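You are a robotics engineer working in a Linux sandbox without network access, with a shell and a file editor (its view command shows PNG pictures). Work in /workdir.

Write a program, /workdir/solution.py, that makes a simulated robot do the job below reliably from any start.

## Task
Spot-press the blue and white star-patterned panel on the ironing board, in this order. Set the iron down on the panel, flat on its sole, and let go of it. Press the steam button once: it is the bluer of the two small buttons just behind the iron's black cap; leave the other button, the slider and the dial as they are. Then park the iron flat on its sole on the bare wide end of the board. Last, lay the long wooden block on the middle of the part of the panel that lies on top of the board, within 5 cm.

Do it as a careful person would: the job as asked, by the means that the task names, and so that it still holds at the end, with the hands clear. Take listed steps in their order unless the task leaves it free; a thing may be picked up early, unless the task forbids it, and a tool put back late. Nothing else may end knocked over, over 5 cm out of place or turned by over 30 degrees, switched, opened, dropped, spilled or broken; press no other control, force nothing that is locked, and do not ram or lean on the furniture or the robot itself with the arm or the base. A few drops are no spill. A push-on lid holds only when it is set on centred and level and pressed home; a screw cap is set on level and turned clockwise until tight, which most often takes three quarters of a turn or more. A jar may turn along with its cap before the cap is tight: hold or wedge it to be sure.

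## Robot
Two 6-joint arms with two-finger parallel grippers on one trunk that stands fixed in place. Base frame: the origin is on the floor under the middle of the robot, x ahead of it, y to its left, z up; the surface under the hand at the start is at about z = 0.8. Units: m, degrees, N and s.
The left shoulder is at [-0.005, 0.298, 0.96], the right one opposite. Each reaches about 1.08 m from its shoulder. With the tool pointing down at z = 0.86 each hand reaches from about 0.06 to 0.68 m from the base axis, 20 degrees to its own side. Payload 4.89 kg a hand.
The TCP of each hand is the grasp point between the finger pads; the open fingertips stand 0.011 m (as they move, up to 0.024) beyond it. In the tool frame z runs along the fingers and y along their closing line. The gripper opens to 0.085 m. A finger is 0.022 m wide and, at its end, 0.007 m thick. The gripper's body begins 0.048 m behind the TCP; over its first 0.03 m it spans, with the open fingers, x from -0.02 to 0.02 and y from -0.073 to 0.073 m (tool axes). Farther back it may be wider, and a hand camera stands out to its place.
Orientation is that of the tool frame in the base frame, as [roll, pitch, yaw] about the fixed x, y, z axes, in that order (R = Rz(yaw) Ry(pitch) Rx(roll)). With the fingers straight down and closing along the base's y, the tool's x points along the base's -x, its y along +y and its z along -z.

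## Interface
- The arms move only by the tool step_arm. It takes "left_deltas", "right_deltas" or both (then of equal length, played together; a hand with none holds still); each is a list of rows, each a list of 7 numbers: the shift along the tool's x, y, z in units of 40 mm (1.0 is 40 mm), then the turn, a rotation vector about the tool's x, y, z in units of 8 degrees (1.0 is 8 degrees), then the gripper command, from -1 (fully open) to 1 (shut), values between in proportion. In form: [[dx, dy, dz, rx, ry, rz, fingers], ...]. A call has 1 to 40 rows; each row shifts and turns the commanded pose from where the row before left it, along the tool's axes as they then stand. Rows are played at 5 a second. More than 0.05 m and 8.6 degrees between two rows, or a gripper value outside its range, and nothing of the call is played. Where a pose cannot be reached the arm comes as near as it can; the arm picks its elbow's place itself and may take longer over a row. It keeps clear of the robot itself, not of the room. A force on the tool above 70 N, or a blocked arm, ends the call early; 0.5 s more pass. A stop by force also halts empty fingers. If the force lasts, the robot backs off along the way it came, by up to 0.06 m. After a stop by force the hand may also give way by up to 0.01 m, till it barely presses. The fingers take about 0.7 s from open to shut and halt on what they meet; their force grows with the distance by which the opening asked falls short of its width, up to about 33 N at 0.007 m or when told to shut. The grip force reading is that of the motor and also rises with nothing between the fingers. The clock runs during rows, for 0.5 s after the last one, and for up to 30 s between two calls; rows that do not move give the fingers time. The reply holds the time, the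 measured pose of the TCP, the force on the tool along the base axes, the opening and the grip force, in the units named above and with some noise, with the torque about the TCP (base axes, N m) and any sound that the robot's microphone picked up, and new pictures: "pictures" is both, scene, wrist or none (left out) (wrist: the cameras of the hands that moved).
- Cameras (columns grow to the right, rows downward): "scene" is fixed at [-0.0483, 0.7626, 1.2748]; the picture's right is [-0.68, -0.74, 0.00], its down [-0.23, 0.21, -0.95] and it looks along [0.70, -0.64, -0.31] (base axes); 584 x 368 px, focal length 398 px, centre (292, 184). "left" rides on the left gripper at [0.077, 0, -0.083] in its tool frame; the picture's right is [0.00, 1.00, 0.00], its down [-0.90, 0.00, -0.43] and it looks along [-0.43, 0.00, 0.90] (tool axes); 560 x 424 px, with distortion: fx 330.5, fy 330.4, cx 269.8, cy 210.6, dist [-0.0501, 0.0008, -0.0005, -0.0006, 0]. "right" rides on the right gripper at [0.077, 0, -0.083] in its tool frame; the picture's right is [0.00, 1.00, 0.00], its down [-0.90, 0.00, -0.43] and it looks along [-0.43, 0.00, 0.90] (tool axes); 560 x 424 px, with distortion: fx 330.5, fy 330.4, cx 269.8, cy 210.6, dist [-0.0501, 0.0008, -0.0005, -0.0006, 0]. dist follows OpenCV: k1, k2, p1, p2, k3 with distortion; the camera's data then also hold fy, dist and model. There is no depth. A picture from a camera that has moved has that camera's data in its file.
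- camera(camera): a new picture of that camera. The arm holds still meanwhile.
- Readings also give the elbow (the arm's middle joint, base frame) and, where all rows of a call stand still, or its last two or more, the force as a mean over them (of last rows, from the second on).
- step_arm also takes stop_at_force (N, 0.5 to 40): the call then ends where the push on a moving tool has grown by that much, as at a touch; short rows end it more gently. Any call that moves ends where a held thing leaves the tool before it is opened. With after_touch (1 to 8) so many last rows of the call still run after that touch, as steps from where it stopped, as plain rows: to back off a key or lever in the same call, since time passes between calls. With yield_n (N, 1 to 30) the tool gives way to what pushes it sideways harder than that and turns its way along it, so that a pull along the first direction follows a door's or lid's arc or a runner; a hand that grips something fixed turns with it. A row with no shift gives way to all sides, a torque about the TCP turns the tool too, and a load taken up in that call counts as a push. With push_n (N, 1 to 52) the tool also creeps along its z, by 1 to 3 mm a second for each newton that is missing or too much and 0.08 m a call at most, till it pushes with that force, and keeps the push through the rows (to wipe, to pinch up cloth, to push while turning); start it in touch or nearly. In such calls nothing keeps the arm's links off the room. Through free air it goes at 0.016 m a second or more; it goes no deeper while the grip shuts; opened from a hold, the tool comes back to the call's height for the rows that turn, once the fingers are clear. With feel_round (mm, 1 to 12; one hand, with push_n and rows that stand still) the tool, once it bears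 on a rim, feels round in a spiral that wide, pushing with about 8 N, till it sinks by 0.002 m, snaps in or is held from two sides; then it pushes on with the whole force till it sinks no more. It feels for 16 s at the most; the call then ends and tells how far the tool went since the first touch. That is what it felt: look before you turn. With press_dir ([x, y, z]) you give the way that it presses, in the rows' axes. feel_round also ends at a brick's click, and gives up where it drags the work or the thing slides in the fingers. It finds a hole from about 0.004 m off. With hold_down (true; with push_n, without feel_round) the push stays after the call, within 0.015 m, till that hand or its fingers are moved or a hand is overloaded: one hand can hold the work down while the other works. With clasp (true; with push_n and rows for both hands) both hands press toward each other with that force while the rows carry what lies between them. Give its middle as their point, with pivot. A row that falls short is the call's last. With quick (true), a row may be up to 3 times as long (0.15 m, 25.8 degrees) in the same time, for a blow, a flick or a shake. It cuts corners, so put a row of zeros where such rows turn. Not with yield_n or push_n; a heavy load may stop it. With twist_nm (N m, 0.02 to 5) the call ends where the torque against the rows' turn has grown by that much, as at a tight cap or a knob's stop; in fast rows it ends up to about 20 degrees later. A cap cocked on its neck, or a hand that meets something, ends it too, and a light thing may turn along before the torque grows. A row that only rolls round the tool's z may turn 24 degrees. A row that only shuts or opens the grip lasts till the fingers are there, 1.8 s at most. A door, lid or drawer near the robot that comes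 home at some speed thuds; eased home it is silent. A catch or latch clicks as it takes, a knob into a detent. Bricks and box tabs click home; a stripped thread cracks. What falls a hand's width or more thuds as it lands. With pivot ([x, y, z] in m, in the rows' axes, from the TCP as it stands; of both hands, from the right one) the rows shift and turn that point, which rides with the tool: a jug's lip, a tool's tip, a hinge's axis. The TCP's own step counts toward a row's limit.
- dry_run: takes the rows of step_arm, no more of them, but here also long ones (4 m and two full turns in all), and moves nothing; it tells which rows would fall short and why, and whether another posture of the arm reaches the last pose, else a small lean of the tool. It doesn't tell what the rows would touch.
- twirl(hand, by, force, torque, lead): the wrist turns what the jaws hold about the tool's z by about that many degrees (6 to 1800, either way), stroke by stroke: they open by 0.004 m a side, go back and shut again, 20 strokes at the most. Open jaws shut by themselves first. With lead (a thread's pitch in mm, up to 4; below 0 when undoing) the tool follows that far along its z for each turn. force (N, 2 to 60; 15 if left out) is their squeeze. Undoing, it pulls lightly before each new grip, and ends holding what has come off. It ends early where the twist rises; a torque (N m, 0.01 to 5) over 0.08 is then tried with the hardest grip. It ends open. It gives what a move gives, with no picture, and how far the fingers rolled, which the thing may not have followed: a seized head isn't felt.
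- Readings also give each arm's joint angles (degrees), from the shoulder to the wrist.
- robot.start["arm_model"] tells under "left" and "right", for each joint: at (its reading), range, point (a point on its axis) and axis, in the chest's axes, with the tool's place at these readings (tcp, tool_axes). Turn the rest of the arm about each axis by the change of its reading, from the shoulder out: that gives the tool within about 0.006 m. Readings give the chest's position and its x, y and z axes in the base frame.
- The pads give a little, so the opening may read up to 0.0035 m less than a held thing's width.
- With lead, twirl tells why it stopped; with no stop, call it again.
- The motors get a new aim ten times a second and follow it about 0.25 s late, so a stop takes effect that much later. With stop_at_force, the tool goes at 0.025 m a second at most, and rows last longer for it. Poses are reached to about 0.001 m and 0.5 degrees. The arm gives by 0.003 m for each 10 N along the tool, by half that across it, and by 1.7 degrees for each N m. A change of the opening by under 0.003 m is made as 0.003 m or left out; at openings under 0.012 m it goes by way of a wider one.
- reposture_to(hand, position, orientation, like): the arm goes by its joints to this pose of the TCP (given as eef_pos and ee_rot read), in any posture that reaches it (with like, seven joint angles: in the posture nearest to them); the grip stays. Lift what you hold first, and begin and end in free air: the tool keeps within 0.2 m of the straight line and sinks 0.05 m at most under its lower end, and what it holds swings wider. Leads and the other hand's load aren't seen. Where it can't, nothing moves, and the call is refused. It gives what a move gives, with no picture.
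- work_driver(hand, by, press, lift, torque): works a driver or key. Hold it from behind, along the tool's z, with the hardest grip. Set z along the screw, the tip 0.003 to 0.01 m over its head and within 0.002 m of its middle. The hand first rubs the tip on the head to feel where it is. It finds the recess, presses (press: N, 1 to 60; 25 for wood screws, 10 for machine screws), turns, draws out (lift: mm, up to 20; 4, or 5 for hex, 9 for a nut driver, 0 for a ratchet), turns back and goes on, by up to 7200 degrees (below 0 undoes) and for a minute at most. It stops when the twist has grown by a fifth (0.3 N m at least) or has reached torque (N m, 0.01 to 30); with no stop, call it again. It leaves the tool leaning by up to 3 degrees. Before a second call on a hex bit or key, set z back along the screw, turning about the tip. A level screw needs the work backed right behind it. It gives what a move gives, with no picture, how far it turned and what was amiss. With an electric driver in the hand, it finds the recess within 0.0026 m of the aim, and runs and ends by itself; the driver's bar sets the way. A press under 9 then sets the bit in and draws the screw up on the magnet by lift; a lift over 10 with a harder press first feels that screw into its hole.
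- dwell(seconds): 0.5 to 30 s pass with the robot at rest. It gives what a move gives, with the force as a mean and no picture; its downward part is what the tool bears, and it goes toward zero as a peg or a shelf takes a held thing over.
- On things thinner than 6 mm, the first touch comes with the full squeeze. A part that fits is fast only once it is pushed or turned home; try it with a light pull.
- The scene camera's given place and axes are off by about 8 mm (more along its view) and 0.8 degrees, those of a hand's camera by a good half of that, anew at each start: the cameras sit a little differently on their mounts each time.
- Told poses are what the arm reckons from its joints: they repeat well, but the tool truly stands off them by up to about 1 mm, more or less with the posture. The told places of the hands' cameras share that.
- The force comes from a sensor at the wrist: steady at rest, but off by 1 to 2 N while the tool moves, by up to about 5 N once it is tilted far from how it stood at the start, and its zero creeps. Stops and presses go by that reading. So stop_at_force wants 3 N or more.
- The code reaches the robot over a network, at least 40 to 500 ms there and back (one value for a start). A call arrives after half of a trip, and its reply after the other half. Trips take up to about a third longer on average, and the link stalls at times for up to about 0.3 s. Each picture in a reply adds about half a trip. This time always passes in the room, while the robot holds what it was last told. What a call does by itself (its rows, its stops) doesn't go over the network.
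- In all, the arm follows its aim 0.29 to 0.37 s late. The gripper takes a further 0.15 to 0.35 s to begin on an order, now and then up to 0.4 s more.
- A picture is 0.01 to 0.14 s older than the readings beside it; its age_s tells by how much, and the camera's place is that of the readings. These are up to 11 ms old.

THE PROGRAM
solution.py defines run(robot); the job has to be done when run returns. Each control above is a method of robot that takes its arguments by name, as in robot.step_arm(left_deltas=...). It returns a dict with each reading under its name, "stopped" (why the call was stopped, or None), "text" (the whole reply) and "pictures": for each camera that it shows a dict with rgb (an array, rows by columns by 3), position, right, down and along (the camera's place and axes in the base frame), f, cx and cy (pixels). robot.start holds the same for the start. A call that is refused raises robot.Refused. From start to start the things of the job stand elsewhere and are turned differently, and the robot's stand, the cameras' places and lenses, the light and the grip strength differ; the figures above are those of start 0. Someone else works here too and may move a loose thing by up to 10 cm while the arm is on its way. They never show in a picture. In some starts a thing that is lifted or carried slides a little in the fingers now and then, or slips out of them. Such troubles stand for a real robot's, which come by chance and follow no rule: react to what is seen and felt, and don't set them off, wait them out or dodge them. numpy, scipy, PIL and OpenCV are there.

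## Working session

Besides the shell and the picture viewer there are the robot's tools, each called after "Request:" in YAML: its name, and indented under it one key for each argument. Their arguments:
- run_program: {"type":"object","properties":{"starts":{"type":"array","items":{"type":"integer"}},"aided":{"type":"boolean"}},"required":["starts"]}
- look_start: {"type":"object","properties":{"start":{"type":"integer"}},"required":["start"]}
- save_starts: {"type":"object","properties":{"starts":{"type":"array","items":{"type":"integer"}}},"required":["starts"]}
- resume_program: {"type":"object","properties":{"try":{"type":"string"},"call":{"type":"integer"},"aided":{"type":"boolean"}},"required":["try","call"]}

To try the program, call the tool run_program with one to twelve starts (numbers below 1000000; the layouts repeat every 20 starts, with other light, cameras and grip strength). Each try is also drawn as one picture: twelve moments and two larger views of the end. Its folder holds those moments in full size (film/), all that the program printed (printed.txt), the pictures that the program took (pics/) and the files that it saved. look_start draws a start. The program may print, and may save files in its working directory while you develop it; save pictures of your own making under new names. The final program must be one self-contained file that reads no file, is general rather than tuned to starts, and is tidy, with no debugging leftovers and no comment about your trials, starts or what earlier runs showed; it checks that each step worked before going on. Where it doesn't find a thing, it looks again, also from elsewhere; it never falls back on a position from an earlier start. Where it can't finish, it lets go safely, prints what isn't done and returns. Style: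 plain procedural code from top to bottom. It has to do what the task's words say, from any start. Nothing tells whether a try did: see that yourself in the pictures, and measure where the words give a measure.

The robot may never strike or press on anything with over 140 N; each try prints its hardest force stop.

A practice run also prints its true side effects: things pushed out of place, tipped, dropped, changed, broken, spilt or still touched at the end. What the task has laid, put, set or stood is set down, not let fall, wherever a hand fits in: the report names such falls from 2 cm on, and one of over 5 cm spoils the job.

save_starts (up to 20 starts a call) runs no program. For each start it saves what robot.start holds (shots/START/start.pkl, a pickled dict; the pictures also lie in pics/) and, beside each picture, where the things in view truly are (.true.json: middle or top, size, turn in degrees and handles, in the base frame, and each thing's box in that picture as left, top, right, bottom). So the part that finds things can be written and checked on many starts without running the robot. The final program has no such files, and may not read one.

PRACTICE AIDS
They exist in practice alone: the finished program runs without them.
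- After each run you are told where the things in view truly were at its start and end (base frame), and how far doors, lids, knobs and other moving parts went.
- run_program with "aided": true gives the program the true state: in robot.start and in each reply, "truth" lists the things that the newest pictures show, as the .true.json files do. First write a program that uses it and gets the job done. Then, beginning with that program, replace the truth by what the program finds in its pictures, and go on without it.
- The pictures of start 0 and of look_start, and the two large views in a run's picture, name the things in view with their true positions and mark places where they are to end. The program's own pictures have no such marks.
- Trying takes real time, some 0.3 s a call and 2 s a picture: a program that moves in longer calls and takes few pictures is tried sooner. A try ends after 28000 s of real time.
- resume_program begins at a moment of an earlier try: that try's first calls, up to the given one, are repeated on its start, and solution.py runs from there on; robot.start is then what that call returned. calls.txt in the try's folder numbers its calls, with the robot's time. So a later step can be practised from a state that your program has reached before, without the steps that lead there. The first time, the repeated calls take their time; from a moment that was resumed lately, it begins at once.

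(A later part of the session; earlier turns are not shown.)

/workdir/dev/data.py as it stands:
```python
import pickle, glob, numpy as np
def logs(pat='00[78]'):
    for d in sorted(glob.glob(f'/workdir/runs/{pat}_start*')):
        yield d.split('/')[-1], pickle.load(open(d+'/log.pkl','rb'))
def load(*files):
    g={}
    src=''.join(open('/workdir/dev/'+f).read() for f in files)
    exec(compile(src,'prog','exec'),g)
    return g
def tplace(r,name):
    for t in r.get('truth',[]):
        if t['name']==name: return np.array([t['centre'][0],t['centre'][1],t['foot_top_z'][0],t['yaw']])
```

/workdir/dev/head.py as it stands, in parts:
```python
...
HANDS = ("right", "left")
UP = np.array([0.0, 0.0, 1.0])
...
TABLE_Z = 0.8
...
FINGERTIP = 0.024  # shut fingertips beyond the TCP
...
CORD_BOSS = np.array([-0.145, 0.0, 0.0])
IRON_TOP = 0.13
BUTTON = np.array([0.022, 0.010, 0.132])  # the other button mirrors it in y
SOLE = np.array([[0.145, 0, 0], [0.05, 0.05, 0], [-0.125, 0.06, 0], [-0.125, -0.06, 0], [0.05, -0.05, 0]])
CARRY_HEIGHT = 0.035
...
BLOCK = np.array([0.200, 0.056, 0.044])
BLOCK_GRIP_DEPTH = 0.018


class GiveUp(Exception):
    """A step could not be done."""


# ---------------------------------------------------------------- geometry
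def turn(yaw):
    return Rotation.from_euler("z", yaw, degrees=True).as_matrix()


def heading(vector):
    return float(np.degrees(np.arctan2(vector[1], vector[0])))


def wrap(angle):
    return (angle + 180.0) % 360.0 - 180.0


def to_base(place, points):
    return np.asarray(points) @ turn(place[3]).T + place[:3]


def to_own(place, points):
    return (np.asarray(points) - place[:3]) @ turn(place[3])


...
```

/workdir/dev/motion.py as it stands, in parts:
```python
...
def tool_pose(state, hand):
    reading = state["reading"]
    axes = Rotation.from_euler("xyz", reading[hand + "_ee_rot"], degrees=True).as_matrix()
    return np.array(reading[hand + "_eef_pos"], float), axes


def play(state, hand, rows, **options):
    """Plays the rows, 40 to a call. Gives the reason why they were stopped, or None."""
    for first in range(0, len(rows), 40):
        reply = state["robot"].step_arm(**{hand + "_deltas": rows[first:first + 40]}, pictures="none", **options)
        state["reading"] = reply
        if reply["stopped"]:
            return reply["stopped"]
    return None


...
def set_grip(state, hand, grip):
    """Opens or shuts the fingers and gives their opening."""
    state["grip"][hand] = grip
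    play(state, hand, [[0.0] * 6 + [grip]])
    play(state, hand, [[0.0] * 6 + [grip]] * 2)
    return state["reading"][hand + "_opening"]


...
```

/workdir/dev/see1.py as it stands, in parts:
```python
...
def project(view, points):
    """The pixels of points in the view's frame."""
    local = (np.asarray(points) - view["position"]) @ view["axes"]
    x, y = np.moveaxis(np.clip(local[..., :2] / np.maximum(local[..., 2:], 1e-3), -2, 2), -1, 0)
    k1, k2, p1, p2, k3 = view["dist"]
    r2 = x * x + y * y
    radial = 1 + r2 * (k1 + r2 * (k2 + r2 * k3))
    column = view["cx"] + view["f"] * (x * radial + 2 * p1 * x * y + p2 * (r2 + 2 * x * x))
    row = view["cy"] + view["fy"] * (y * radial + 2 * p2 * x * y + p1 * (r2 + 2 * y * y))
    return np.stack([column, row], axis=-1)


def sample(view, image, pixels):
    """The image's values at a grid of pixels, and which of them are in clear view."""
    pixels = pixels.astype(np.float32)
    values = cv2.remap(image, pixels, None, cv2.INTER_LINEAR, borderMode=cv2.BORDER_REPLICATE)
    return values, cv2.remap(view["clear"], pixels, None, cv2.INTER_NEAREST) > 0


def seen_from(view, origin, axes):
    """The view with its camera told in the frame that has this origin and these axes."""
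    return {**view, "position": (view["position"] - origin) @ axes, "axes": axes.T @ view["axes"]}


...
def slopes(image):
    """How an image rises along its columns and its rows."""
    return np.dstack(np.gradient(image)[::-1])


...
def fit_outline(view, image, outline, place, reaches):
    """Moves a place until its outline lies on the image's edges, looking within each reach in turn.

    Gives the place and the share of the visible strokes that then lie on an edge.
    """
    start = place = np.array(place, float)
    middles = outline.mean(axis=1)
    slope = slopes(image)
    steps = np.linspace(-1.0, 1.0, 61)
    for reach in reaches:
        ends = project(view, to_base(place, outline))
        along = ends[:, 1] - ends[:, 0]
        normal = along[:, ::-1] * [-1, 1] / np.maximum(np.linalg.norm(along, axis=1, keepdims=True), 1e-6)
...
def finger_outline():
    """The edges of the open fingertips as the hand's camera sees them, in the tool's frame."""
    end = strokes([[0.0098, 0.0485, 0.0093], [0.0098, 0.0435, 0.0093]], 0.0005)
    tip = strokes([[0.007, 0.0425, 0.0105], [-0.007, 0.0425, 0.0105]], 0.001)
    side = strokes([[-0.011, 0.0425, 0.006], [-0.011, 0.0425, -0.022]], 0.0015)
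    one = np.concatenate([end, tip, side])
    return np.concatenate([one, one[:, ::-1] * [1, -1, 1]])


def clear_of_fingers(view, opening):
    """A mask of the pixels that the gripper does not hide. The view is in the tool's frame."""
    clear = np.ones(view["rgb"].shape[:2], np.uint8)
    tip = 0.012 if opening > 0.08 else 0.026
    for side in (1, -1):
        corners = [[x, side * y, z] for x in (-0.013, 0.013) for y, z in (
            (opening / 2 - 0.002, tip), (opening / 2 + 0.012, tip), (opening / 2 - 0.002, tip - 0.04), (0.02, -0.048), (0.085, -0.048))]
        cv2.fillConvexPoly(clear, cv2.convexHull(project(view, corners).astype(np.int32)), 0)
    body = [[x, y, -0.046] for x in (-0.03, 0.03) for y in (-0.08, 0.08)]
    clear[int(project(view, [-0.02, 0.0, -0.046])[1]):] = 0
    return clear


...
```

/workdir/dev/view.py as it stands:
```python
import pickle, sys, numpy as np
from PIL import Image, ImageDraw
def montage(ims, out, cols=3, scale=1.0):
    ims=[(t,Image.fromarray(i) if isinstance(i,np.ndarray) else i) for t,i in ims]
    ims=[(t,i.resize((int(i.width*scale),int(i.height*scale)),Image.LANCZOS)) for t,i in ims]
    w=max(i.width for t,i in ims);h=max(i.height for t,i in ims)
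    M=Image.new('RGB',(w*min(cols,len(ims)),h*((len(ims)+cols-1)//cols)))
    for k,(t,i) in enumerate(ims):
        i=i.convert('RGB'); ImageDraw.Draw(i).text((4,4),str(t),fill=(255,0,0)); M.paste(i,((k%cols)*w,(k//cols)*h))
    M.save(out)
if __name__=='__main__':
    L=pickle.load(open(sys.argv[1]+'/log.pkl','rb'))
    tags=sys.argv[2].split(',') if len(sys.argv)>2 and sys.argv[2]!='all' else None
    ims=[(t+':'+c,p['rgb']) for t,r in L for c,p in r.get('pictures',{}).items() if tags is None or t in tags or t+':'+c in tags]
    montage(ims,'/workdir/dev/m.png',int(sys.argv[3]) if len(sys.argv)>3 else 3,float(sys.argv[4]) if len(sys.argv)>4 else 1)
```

```bash
cd /workdir/dev; cat > see.py <<'EOF'

# ---------------------------------------------------------------- pictures

def project(view, points):
    """The pixels of points that are given in the view's frame."""
    local = (np.asarray(points) - view["position"]) @ view["axes"]
    x, y = np.moveaxis(np.clip(local[..., :2] / np.maximum(local[..., 2:], 1e-3), -2, 2), -1, 0)
    k1, k2, p1, p2, k3 = view["dist"]
    r2 = x * x + y * y
    radial = 1 + r2 * (k1 + r2 * (k2 + r2 * k3))
    column = view["cx"] + view["f"] * (x * radial + 2 * p1 * x * y + p2 * (r2 + 2 * x * x))
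    row = view["cy"] + view["fy"] * (y * radial + 2 * p2 * x * y + p1 * (r2 + 2 * y * y))
    return np.stack([column, row], axis=-1)


def sample(view, image, pixels):
    """The image's values at a grid of pixels, and which of them are in clear view."""
    pixels = pixels.astype(np.float32)
    values = cv2.remap(image.astype(np.float32), pixels, None, cv2.INTER_LINEAR, borderMode=cv2.BORDER_REPLICATE)
    return values, cv2.remap(view["clear"], pixels, None, cv2.INTER_NEAREST) > 0


def level_grid(place, half_x, half_y, step):
    """A level grid of points round a place; its columns run along the place's x, its rows along y."""
    spans = [np.arange(-half, half + step / 2, step) for half in (half_x, half_y)]
    return to_base(place, np.stack(np.meshgrid(*spans, [0.0]), axis=-1)[:, :, 0])


def patch(view, image, place, centre, half_x, half_y):
    """The image's values over a level patch of a thing."""
    grid = level_grid(np.array([*to_base(place, centre), place[3]]), half_x, half_y, 0.001)
    return sample(view, image, project(view, grid))[0]


def seen_from(view, origin, axes):
    """The view with its camera told in the frame that has this origin and these axes."""
    return {**view, "position": (view["position"] - origin) @ axes, "axes": axes.T @ view["axes"]}


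def clear_of_gripper(view, opening):
    """A mask of the pixels that the gripper does not hide. The view is in the tool's frame."""
    clear = np.ones(view["rgb"].shape[:2], np.uint8)
    inner, tip = opening / 2 - 0.002, 0.012 if opening > 0.08 else FINGERTIP + 0.002
    section = [(inner, tip), (inner + 0.014, tip), (inner, tip - 0.04), (0.025, -0.048), (0.08, -0.048)]
    for side in (1, -1):
        corners = [[x, side * y, z] for x in (-0.013, 0.013) for y, z in section]
        cv2.fillConvexPoly(clear, cv2.convexHull(project(view, corners).astype(np.int32)), 0)
    clear[int(project(view, [0.02, 0.0, -0.046])[1]):] = 0
    return clear


def brightness(view):
    return np.log(view["rgb"].max(axis=2) + 20.0)


def tints(view):
    """How much redder and how much bluer than white each pixel is, both measured against green."""
    red, green, blue = np.moveaxis(np.log(view["rgb"] / view["white"] + 8.0), -1, 0)
    return red - green, blue - green


def crimson(view):
    red, blue = tints(view)
    return (red > 0.45) & (blue > -0.15) & (blue < 0.45)


def indigo(view):
    red, blue = tints(view)
    return (blue - red > 0.45) & (red < 0)


def yellowness(view):
    """High on light wood; low on dark wood, on white and on blue."""
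    _, green, blue = np.moveaxis(view["rgb"] / view["white"], -1, 0)
    return np.log(np.maximum(green - 0.8 * blue, 0.0) + 20.0)


def from_above(views, images, grid):
    """The mean of what the views show at the grid's points, and where any of them shows something."""
    samples = [sample(view, image, project(view, grid)) for view, image in zip(views, images)]
    count = sum(clear.astype(np.float32) for _, clear in samples)
    return sum(values * clear for values, clear in samples) / np.maximum(count, 1), count > 0


def largest_blob(mask, gap):
    """The mask's pixels in its largest cluster, where gaps of so many pixels are bridged."""
    joined = cv2.dilate(mask.astype(np.uint8), cv2.getStructuringElement(cv2.MORPH_ELLIPSE, (gap, gap)))
    labels = cv2.connectedComponents(joined)[1]
    return mask & (labels == np.argmax(np.bincount(labels[mask], minlength=1)))


# ---------------------------------------------------------------- outlines

def strokes(corners, length):
    """A line through corners, cut into short strokes. An outline has its dark side on their left."""
    corners = np.asarray(corners, float)
    run_length = np.r_[0.0, np.cumsum(np.linalg.norm(np.diff(corners, axis=0), axis=1))]
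    cuts = np.linspace(0.0, run_length[-1], int(round(run_length[-1] / length)) + 1)
    points = np.column_stack([np.interp(cuts, run_length, column) for column in corners.T])
    return np.stack([points[:-1], points[1:]], axis=1)


def both_sides(outline):
    return np.concatenate([outline, outline[:, ::-1] * [1, -1, 1]])


def finger_outline():
    """The edges of the open fingertips as the hand's camera sees them, in the tool's frame."""
    end = strokes([[0.0098, 0.0485, 0.0093], [0.0098, 0.0435, 0.0093]], 0.0005)
    tip = strokes([[0.007, 0.0425, 0.0105], [-0.007, 0.0425, 0.0105]], 0.001)
    side = strokes([[-0.011, 0.0425, 0.006], [-0.011, 0.0425, -0.022]], 0.0015)
    return both_sides(np.concatenate([end, tip, side]))


def iron_outline():
    """The black cap, the gap between the buttons and the dark strip on the handle."""
    angles = np.linspace(0.0, np.pi, 45)
    circle = np.column_stack([np.cos(angles), np.sin(angles), 0 * angles])
    cap = [0.0637, 0.0, 0.129] + np.sign(circle) * np.abs(circle) ** 0.45 * [0.0215, 0.0208, 0.0]
    gap = [[0.031, 0.002, 0.129], [0.013, 0.002, 0.129]]
    strip = [[-0.031, 0.0102, 0.127], [-0.084, 0.0102, 0.127], [-0.090, 0.007, 0.127], [-0.0925, 0.0, 0.128]]
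    return both_sides(np.concatenate([strokes(line, 0.003) for line in (cap, gap, strip)]))


def block_outline():
    """The edges of the block's top, without its rounded corners."""
    x, y, z = BLOCK * [0.5, 0.5, 1.0]
    end = [[x, y - 0.006, z], [x, 0.0, z]]
    other_end = [[-x, 0.0, z], [-x, y - 0.006, z]]
    side = [[0.006 - x, y, z], [x - 0.006, y, z]]
    return both_sides(np.concatenate([strokes(end, 0.002), strokes(other_end, 0.002), strokes(side, 0.005)]))


def slopes(image):
    """How an image rises along its columns and its rows."""
    return np.dstack(np.gradient(image)[::-1])


def match_outline(view, image, outline, centre, half, step):
    """The places round a centre where an outline lies best along the image's edges, best first."""
    middles = outline.mean(axis=1)
    grid = level_grid(np.array([*(centre + middles[:, 2].mean() * UP), 0.0]), half, half, step)
    values, clear = sample(view, image, project(view, grid))
    slope = slopes(values)
    slope *= clear[..., None] / np.hypot(np.linalg.norm(slope, axis=2, keepdims=True), 2 * EDGE_RISE)
    outward = np.cross(outline[:, 1] - outline[:, 0], UP)
    outward /= np.linalg.norm(outward, axis=1, keepdims=True)
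    radius = int(np.hypot(middles[:, 0], middles[:, 1]).max() / step) + 2
    matches = []
    for yaw in range(0, 360, 3):
        template = np.zeros((2 * radius + 1, 2 * radius + 1, 2), np.float32)
        columns, rows, _ = np.round(middles @ turn(yaw).T / step).astype(int).T + radius
        np.add.at(template, (rows, columns), (outward @ turn(yaw).T)[:, :2])
        _, score, _, (column, row) = cv2.minMaxLoc(cv2.matchTemplate(slope, template, cv2.TM_CCORR))
        matches.append((score, [*grid[row + radius, column + radius, :2], centre[2], yaw]))
    return [np.array(place) for _, place in sorted(matches, reverse=True)]


def fit_outline(view, image, outline, place, reaches, spread=PLACE_SPREAD):
    """Moves a place until its outline lies on the image's edges, looking within each reach in turn.

    Gives the place and the share of the visible strokes that then lie on an edge.
    """
    start = place = np.array(place, float)
    middles = outline.mean(axis=1)
    slope = slopes(image)
    steps = np.linspace(-1.0, 1.0, 61)
    for reach in reaches:
        ends = project(view, to_base(place, outline))
        along = ends[:, 1] - ends[:, 0]
        normal = along[:, ::-1] * [-1, 1] / np.maximum(np.linalg.norm(along, axis=1, keepdims=True), 1e-6)
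        scale = view["f"] / np.linalg.norm(to_base(place, middles) - view["position"], axis=1)
        offsets = np.maximum(reach * scale, 2.5)[:, None] * steps
        pixels = ends.mean(axis=1)[:, None] + offsets[..., None] * normal[:, None]
        values, clear = sample(view, slope, pixels)
        rise = np.sum(values * normal[:, None], axis=2)
        rise *= clear & (rise > 0.9 * np.linalg.norm(values, axis=2))
        best = (np.arange(len(outline)), np.argmax(rise * (1 - 0.5 * steps ** 2), axis=1))
        visible = clear[:, len(steps) // 2]
        found = visible & (rise[best] > EDGE_RISE) & (np.abs(steps[best[1]]) < 1.0)
        if found.sum() < 15:
            return place, 0.0

        def misfit(trial):
            gap = project(view, to_base(trial, middles[found])) - pixels[best][found]
            return np.r_[np.sum(gap * normal[found], axis=1), (trial - start) / spread]

        fit = least_squares(misfit, place, x_scale=spread, loss="soft_l1", f_scale=0.5)
        place = fit.x
    on_edge = np.abs(fit.fun[:-4]) < np.maximum(1.0, 0.001 * scale[found])
    return place, on_edge.sum() / visible.sum()


# ---------------------------------------------------------------- what a picture shows

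def panel_rectangle(views, z):
    """The place, length and width of the panel's part on top of the board, or None.

    The place's x runs along the board and its y away from the robot.
    """
    step = 0.004
    grid = level_grid(np.array([*BOARD_ZONE[0], z, 0.0]), *BOARD_ZONE[1], step)
    blue = from_above(views, [indigo(view) for view in views], grid)[0]
    panel = largest_blob(blue > 0.4, 7)
    if panel.sum() * step ** 2 < 0.02:
        return None
    corners = cv2.boxPoints(cv2.minAreaRect(grid[panel][:, :2].astype(np.float32)))
    across, along = sorted((corners[1] - corners[0], corners[2] - corners[1]), key=np.linalg.norm)
    yaw = -90.0 + wrap(2 * (heading(along) + 90.0)) / 2
    return np.array([*corners.mean(axis=0), z, yaw]), float(np.linalg.norm(along)), float(np.linalg.norm(across))


def board_in(views):
    """The board as two views show it, or None.

    Its place is the middle of the panel, which hangs over its far edge; park is the stretch
    along it that is the bare wide end.
    """
    masks = [indigo(view) for view in views]
    heights = TABLE_Z + np.arange(0.02, 0.2, 0.003)
    overlap = []
    for z in heights:
        grid = level_grid(np.array([*BOARD_ZONE[0], z, 0.0]), *BOARD_ZONE[1], 0.006)
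        first, second = (np.multiply(*sample(view, mask, project(view, grid))) for view, mask in zip(views, masks))
        overlap.append(np.sum(first * second) / np.sqrt(np.sum(first ** 2) * np.sum(second ** 2) + 1))
    panel = panel_rectangle(views, heights[np.argmax(overlap)])
    if panel is None or max(overlap) < 0.4:
        return None
    place, length, width = panel
    step, half = 0.005, 0.75
    grid = level_grid(place, half, 0.3, step)
    along, across = np.moveaxis(to_own(place, grid)[..., :2], -1, 0)
    light, seen = from_above(views, [np.log(view["rgb"].min(axis=2) + 10.0) for view in views], grid)
    ends = []
    for side in (1, -1):
        beyond = side * along - length / 2
        cover = np.median(light[seen & (beyond > 0.01) & (beyond < 0.1) & (np.abs(across + 0.08) < 0.05)])
        near_half = seen & (beyond > 0.1) & (beyond < 0.28) & (across < -0.1)
        ends.append((np.mean(light[near_half] > cover - 0.6), side))
    side = max(ends)[1]
    middle_line = np.abs(across[:, 0]) < 0.06
    fall = -side * np.gradient(light[middle_line].mean(axis=0))
    bare = (side * along[0] > length / 2 + 0.15) & seen[middle_line].all(axis=0)
    if np.max(fall * bare) < 0.08:
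        return None
    park = sorted((side * length / 2, along[0, np.argmax(fall * bare)]))
    return {"place": place, "length": length, "far": width / 2, "park": park}


def red_plate(views, centre, half_x, half_y):
    """Where the red plate under the iron's handle shows near a point of the board, or None."""
    step = 0.003
    grid = level_grid(np.array([*(centre + PLATE[2] * UP), 0.0]), half_x, half_y, step)
    red = from_above(views, [crimson(view) for view in views], grid)[0]
    plate = largest_blob(cv2.blur(red, (3, 3)) > 0.45, 15)
    return grid[plate].mean(axis=0) if plate.sum() * step ** 2 > 0.0003 else None


def bluer_side(view, iron):
    """The side of the iron (+1 left, -1 right) with the bluer button. 0 if the buttons are not there."""
    red, blue = tints(view)
    image = np.dstack([red, blue - red, brightness(view)])
    left, right = (np.median(patch(view, image, iron, [0.024, y, 0.131], 0.007, 0.004), axis=(0, 1)) for y in (0.01, -0.01))
    gap = np.percentile(patch(view, image, iron, [0.024, 0.0, 0.128], 0.007, 0.004)[..., 2], 20)
    side = 1 if left[0] < right[0] else -1
    two_tints = 0.04 < abs(left[0] - right[0]) < 0.25 and 0.05 < (left if side > 0 else right)[1] < 0.55
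    return side if two_tints and gap < min(left[2], right[2]) - 0.03 else 0


def iron_in(view, near):
    """The iron's place, if the view shows it standing near a point; else None."""
    image = brightness(view)
    fits = [fit_outline(view, image, iron_outline(), place, (0.006, 0.004, 0.002, 0.0015))
            for place in match_outline(view, image, iron_outline(), near, 0.27, 0.0025)[:4]]
    place, share = max(fits, key=lambda fit: fit[1])
    standing = share > 0.6 and abs(place[2] - near[2]) < 0.025
    plate = red_plate([view], to_base(place, PLATE * [1, 1, 0]), 0.07, 0.07)
    return place if standing and plate is not None and bluer_side(view, place) else None


def block_fit(view, place):
    """The block's place fitted from one close by, and how well the view bears it out."""
    image = yellowness(view)
    place, share = fit_outline(view, image, block_outline(), place, (0.010, 0.006, 0.003, 0.002), PLACE_SPREAD * [1, 1, 0.2, 1])
    top = patch(view, tints(view)[1], place, BLOCK[2] * UP, 0.08, 0.02)
    return place, share * (np.percentile(top, 85) < -0.2)


def block_in(view, near, half, heights):
    """The block's place, if the view shows it near a point on a surface of one of the heights; else None."""
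    fits = [block_fit(view, place) for z in heights
            for place in match_outline(view, yellowness(view), block_outline(), np.array([*near[:2], z]), half, 0.004)[:6]]
    place, share = max(fits, key=lambda fit: fit[1])
    return place if share > 0.55 else None


# ---------------------------------------------------------------- looking

def look(state, hand):
    """A new picture of a hand's camera, with the camera's true place in the base frame.

    The camera's seat on its mount and its colour of white are learnt from the first picture
    that shows the open fingertips well.
    """
    play(state, hand, [[0.0] * 6 + [state["grip"][hand]]], pictures="wrist")
    picture = state["reading"]["pictures"][hand]
    rgb = cv2.GaussianBlur(picture["rgb"].astype(np.float32), (0, 0), 0.8)
    view = {key: picture[key] for key in ("f", "fy", "cx", "cy", "dist", "position")}
    view.update(rgb=rgb, clear=np.ones(rgb.shape[:2], np.uint8))
    view["axes"] = np.column_stack([picture["right"], picture["down"], picture["along"]])
    point, axes = tool_pose(state, hand)
    view = seen_from(view, point, axes)
    camera = state["cameras"][hand]
    if camera["share"] < WELL_SEEN:
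        fits = [fit_outline(view, brightness(view), finger_outline(), [x, 0.0, z, 0.0], (0.012, 0.008, 0.005, 0.003, 0.0015, 0.001))
                for x, z in ((0.0, 0.0), (0.006, -0.008), (-0.006, 0.008))]
        camera["seat"], camera["share"] = max(fits, key=lambda fit: fit[1])
        light = rgb.min(axis=2)
        white = np.median(rgb[light >= np.percentile(light, 70)], axis=0)
        camera["white"] = white / white[1]
    view = seen_from(view, camera["seat"][:3], turn(camera["seat"][3]))
    view.update(clear=clear_of_gripper(view, state["reading"][hand + "_opening"]), white=camera["white"])
    return seen_from(view, -point @ axes, axes.T)
EOF
cat >> head.py <<'EOF'
EOF
python3 - <<'EOF'
s=open('/workdir/dev/head.py').read()
s=s.replace('''BLOCK_GRIP_DEPTH = 0.018
''','''BLOCK_GRIP_DEPTH = 0.018

BOARD_ZONE = ((0.80, 0.0), (0.45, 0.80))  # middle and half sizes of where the board is looked for
EDGE_RISE = 0.03  # least rise of log brightness, per pixel, that counts as an edge
PLACE_SPREAD = np.array([0.01, 0.01, 0.01, 5.0])  # how far a fit may stray from its first guess at little cost
WELL_SEEN = 0.85
''').replace('''IRON_TOP = 0.13
''','''IRON_TOP = 0.13
PLATE = np.array([-0.035, 0.0, 0.055])
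''')
open('/workdir/dev/head.py','w').write(s)
s=open('/workdir/dev/motion.py').read()
s=s.replace('def play(state, hand, rows, **options):','def play(state, hand, rows, pictures="none", **options):').replace('pictures="none", **options)\n        state','pictures=pictures, **options)\n        state')
open('/workdir/dev/motion.py','w').write(s)
EOF
cat > t6.py <<'EOF'
from data import *; import cv2, sys, time
from view import montage
g=load('head.py','motion.py','see.py'); globals().update(g)
class Fake:
    def step_arm(self,**kw): return self.r
def views(L):
    st={'robot':Fake(),'grip':{h:-1 for h in HANDS},'cameras':{h:{'share':0} for h in HANDS}}
    for t,r in L:
        if r.get('pictures') and t!='start':
            h=[k for k in r['pictures'] if k in HANDS][0]
            st['robot'].r={**r,'stopped':None}
            yield t.split(':')[0],h,look(st,h),r,st
def err(p,P,ref=(0,0,0),sym=360):
    return np.r_[to_own(P,to_base(p,ref))-ref, ((p[3]-P[3]+sym/2)%sym-sym/2)/1000]*1000
def draw(v,outline,*places):
    im=v['rgb'].astype(np.uint8).copy()
    for pp,col in zip(places,((0,255,0),(255,0,0))):
        if pp is None: continue
        for q in project(v,to_base(pp,outline.mean(1))): cv2.circle(im,tuple(int(round(x)) for x in q),1,col,-1)
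    return im
def stats(R):
    np.set_printoptions(suppress=True,linewidth=150,precision=2)
    for t,a in R.items():
        a=np.array(a,float); print(t,len(a),'\n mean',np.nanmean(a,0),'\n min ',np.nanmin(a,0),'\n max ',np.nanmax(a,0))
if __name__=='__main__':
    R={}; bad=[]
    add=lambda k,x:R.setdefault(k,[]).append(x)
    for n,L in logs():
        sv=[]; B=np.array([t for t in L[0][1]['truth'] if t['name']=='ironing board'][0]['top'])
        BP=np.array([*(B+[0.017,-0.008,0]),-80.5]); blk=tplace(L[0][1],'wooden clapper')
        for t,h,v,r,st in views(L):
            if t=='survey':
                sv.append(v); add('cal',[st['cameras'][h]['share']])
                if len(sv)==2:
                    t0=time.time(); b=board_in(sv)
                    if b is None: print(n,'no board'); continue
                    add('board',[*err(b['place'],BP),b['length']*1000,b['far']*1000,*np.array(b['park'])*1000,time.time()-t0])
                    pl=red_plate(sv,np.array([*BOARD_ZONE[0],b['place'][2]]),*BOARD_ZONE[1]); add('plate',to_own(P0,pl)*1000)
                else: P0=tplace(r,'steam iron')
            if t=='iron':
                P=tplace(r,'steam iron'); p=iron_in(v,P[:3]+[0.02,-0.02,0.008])
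                if p is None: bad.append((n+t,draw(v,iron_outline(),P)))
                else: add('iron',[*err(p,P,(0,0,0.13)),bluer_side(v,p)])
            if t.startswith('ironcheck'): add('side',[bluer_side(v,p)])
            if t in('search','block','blockcheck'):
                P=tplace(r,'wooden clapper')
                if t=='blockcheck': p,s=block_fit(v,P+[0.004,-0.004,0,2])
                else: p=block_in(v,np.array([0.36,0.17*(1 if h=='left' else -1)]) if t=='search' else P,0.5 if t=='search' else 0.3,[0.8,0.9]); s=block_fit(v,p)[1] if p is not None else 0
                if p is not None and P is not None: e=err(p,P,sym=180); add(t,[*e,s])
                if (p is None)!=(P is None) or p is not None and (np.abs(e).max()>12 or s<0.6): bad.append((f'{n} {t} {s:.2f}',draw(v,block_outline(),P,p)))
    stats(R); print(len(bad))
    if bad: montage(bad[:12],'m.png',4,0.75)
EOF
python3 t6.py
```

```text
Traceback (most recent call last):
  File "/workdir/dev/t6.py", line 44, in <module>
    if t.startswith('ironcheck'): add('side',[bluer_side(v,p)])
                                              ~~~~~~~~~~^^^^^
  File "prog", line 490, in bluer_side
  File "prog", line 490, in <genexpr>
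  File "prog", line 258, in patch
  File "prog", line 67, in to_base
TypeError: 'NoneType' object is not subscriptable
```

View /workdir/dev/m.png

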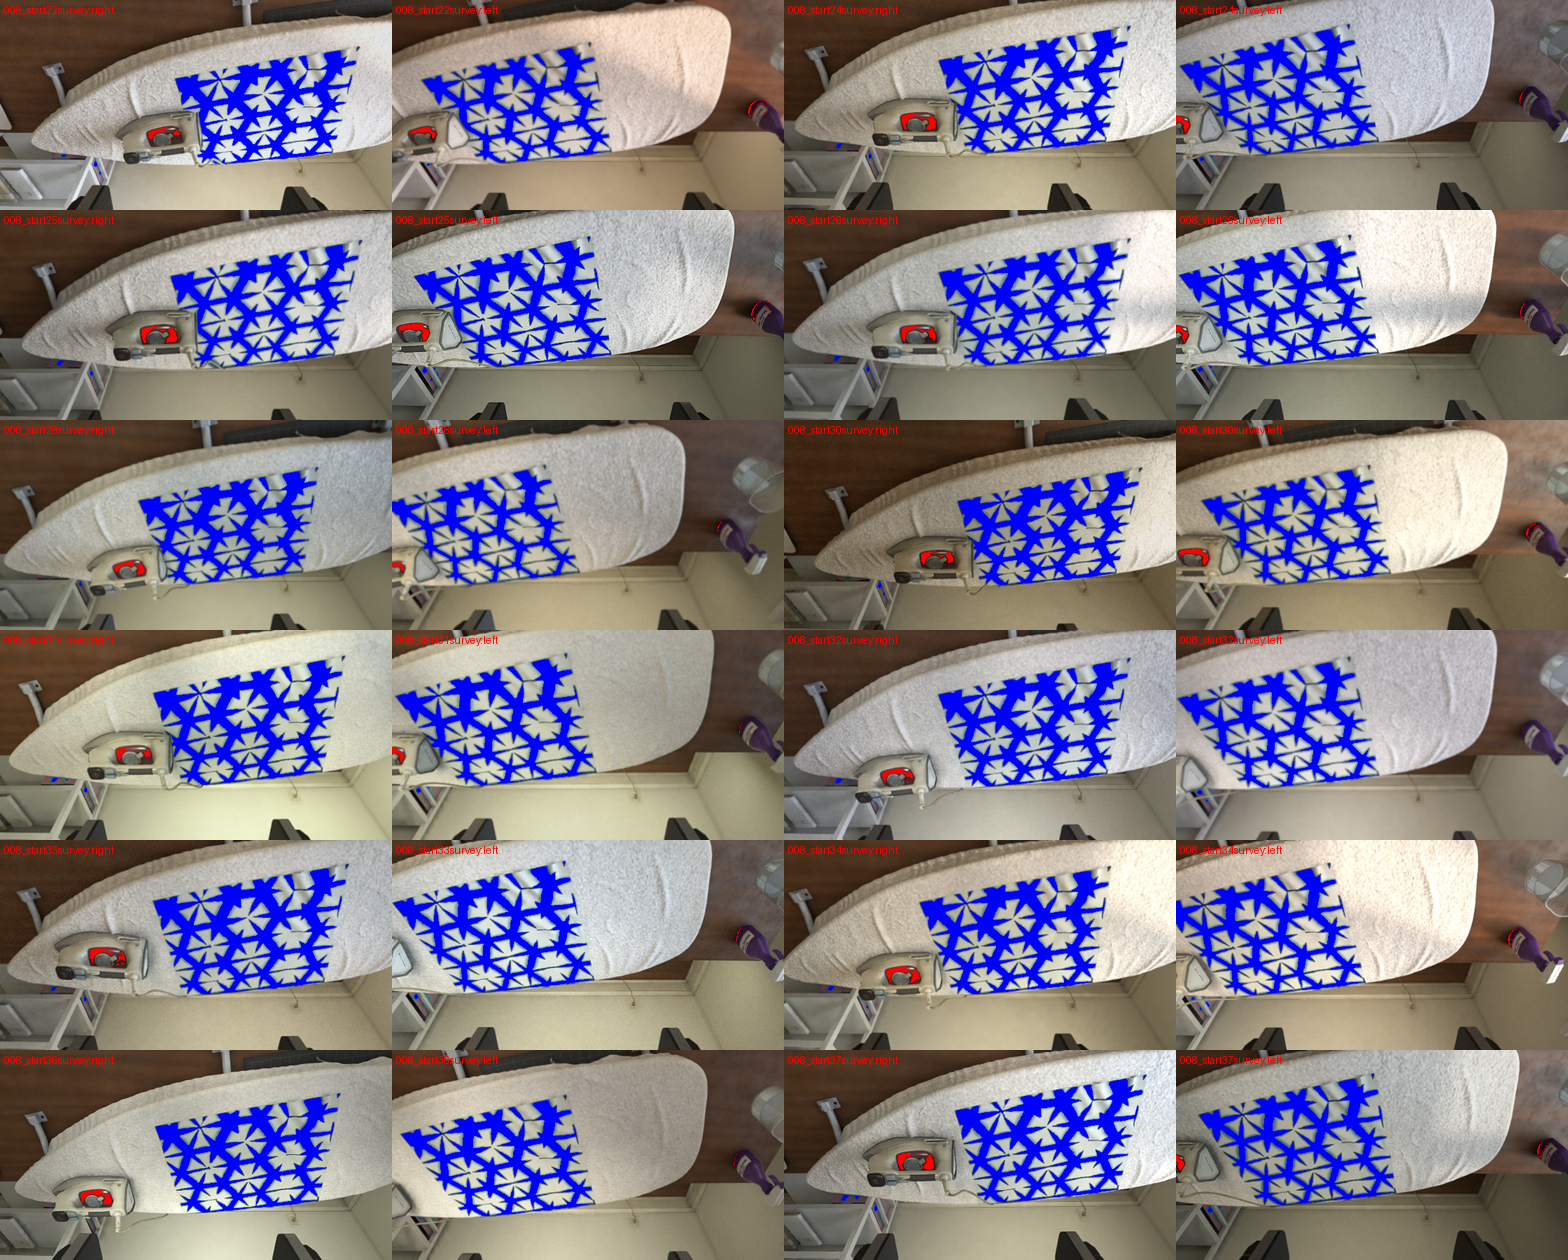

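```bash
cd /workdir/dev; python3 - <<'EOF'
s=open('t6.py').read()
s=s.replace("if p is None: bad.append((n+t,draw(v,iron_outline(),P)))","""if p is None:
                    p,s=fit_outline(v,brightness(v),iron_outline(),P,(0.004,0.002,0.0015))
                    print(n,h,round(s,2),red_plate([v], to_base(P, PLATE * [1, 1, 0]), 0.07, 0.07) is not None,bluer_side(v,p)); bad.append((n+t,draw(v,iron_outline(),P)))""")
s=s.replace("if t.startswith('ironcheck'): add('side',[bluer_side(v,p)])","if t.startswith('ironcheck'):\n                add('side',[bluer_side(v,p)])\n                if bluer_side(v,p)!=1: print(n,t,'side',err(p,tplace(r,'steam iron')).round(1))")
open('t6.py','w').write(s)
EOF
rm m.png; python3 t6.py
```

```text
008_start28 right 0.93 False 1
cal 36 
 mean [1.] 
 min  [0.99] 
 max  [1.]
board 18 
 mean [  -3.28    7.56    2.67    1.83  492.52  194.61 -591.94 -246.26    0.25] 
 min  [  -7.81   -0.3   -14.      0.8   480.8   189.8  -610.   -253.32    0.24] 
 max  [   1.75   18.17   13.      2.59  506.64  200.46 -580.   -240.4     0.27]
plate 18 
 mean [-35.53 -22.29  57.67] 
 min  [-50.63 -31.76  41.  ] 
 max  [-22.25  -6.39  68.  ]
iron 77 
 mean [ 0.06 -0.89  2.96  0.22  1.  ] 
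 min  [-3.39 -3.87  0.4  -1.04  1.  ] 
 max  [ 3.02  2.26 10.96  1.31  1.  ]
side 96 
 mean [1.] 
 min  [1.] 
 max  [1.]
blockcheck 19 
 mean [ 0.68  0.26 -3.52  0.1   0.83] 
 min  [-1.85 -1.09 -5.9  -0.52  0.  ] 
 max  [ 3.57  2.2  -1.21  0.71  1.  ]
block 19 
 mean [0.52 1.15 6.97 0.11 0.92] 
 min  [-14.67  -2.11  -3.74  -0.99   0.75] 
 max  [13.16 13.77 46.55  1.13  1.  ]
search 21 
 mean [ 1.44 -1.61 12.52  0.13  0.94] 
 min  [-53.49 -28.34  -6.76  -0.62   0.73] 
 max  [35.17  8.37 75.32  1.06  1.  ]
19
```

View /workdir/dev/m.png

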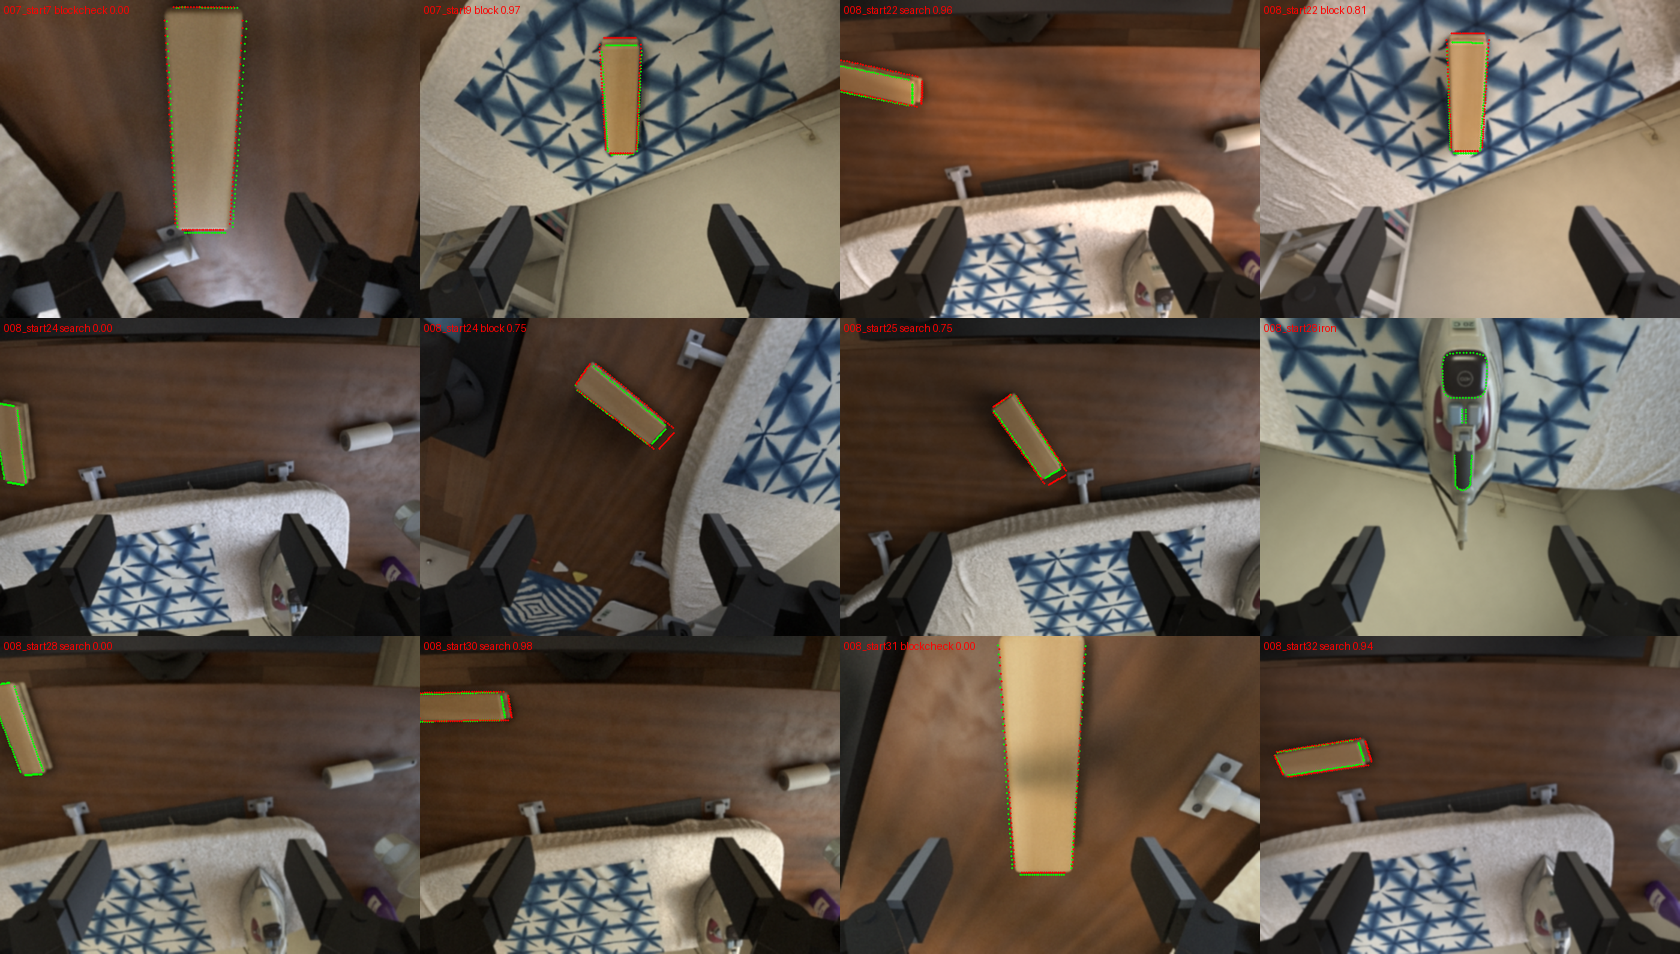

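```bash
cd /workdir/dev; cat > t7.py <<'EOF'
from t6 import *
V=[]
for n,L in logs():
    for t,h,v,r,st in views(L):
        if t.startswith('iron') and t!='ironcheckG':
            V.append((n,t,{**v,'img':brightness(v).astype(np.float32),'rgb':v['rgb'].astype(np.uint8)},tplace(r,'steam iron')))
pickle.dump(V,open('V.pkl','wb'))
rows=[]
for n,t,v,P in V:
    if t!='iron': continue
    d=to_own(P,v['position'])-[0,0,0.13]
    p,s=fit_outline(v,v['img'],iron_outline(),P,(0.006,0.004,0.002,0.0015))
    p2,s2=fit_outline(v,v['img'],iron_outline(),P+np.r_[turn(P[3])@d/d[2]*0.012,0],(0.006,0.004,0.002,0.0015))
    rows.append([np.degrees(np.arctan2(d[0],d[2])),np.degrees(np.arctan2(d[1],d[2])),*err(p,P,(0,0,0.13)),s,err(p2,P,(0,0,0.13))[2],s2])
rows=np.array(rows); rows=rows[np.argsort(np.abs(rows[:,1]))]
np.set_printoptions(suppress=True,linewidth=150,precision=1)
for c in np.array_split(rows,8): print(c.mean(0)*[1,1,1,1,1,1,100,1,100],c[:,4].min().round(1),c[:,4].max().round(1),c[:,7].max().round(1))
EOF
python3 t7.py
```

```text
[14.4 -0.1 -1.3  0.5  2.2 -0.2 96.4  2.4 95.9] 1.3 3.4 3.5
[23.7  0.8  0.3 -0.3  2.7 -0.1 96.4  2.7 96.5] 0.4 4.3 4.3
[24.8  0.3  0.8  0.1  2.5  0.  96.7  2.6 96.7] 1.0 3.8 3.8
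[24.1 -0.   0.   0.3  2.4  0.1 95.1  3.8 90.2] 1.2 3.6 9.7
[14.3 -7.7 -1.8 -0.8  2.8  0.3 96.5  7.1 84.4] 1.8 4.1 11.5
[ 20.8 -14.4  -1.   -1.9   2.4   0.5  95.8   3.7  91.1] 0.6 5.2 8.8
[ 24.8 -16.8   1.3  -1.9   2.7   0.5  95.7   2.8  96.1] 1.7 3.8 3.9
[ 25.9 -20.6   1.   -3.    3.    0.7  92.6   3.   92.7] 1.7 4.6 4.7
```

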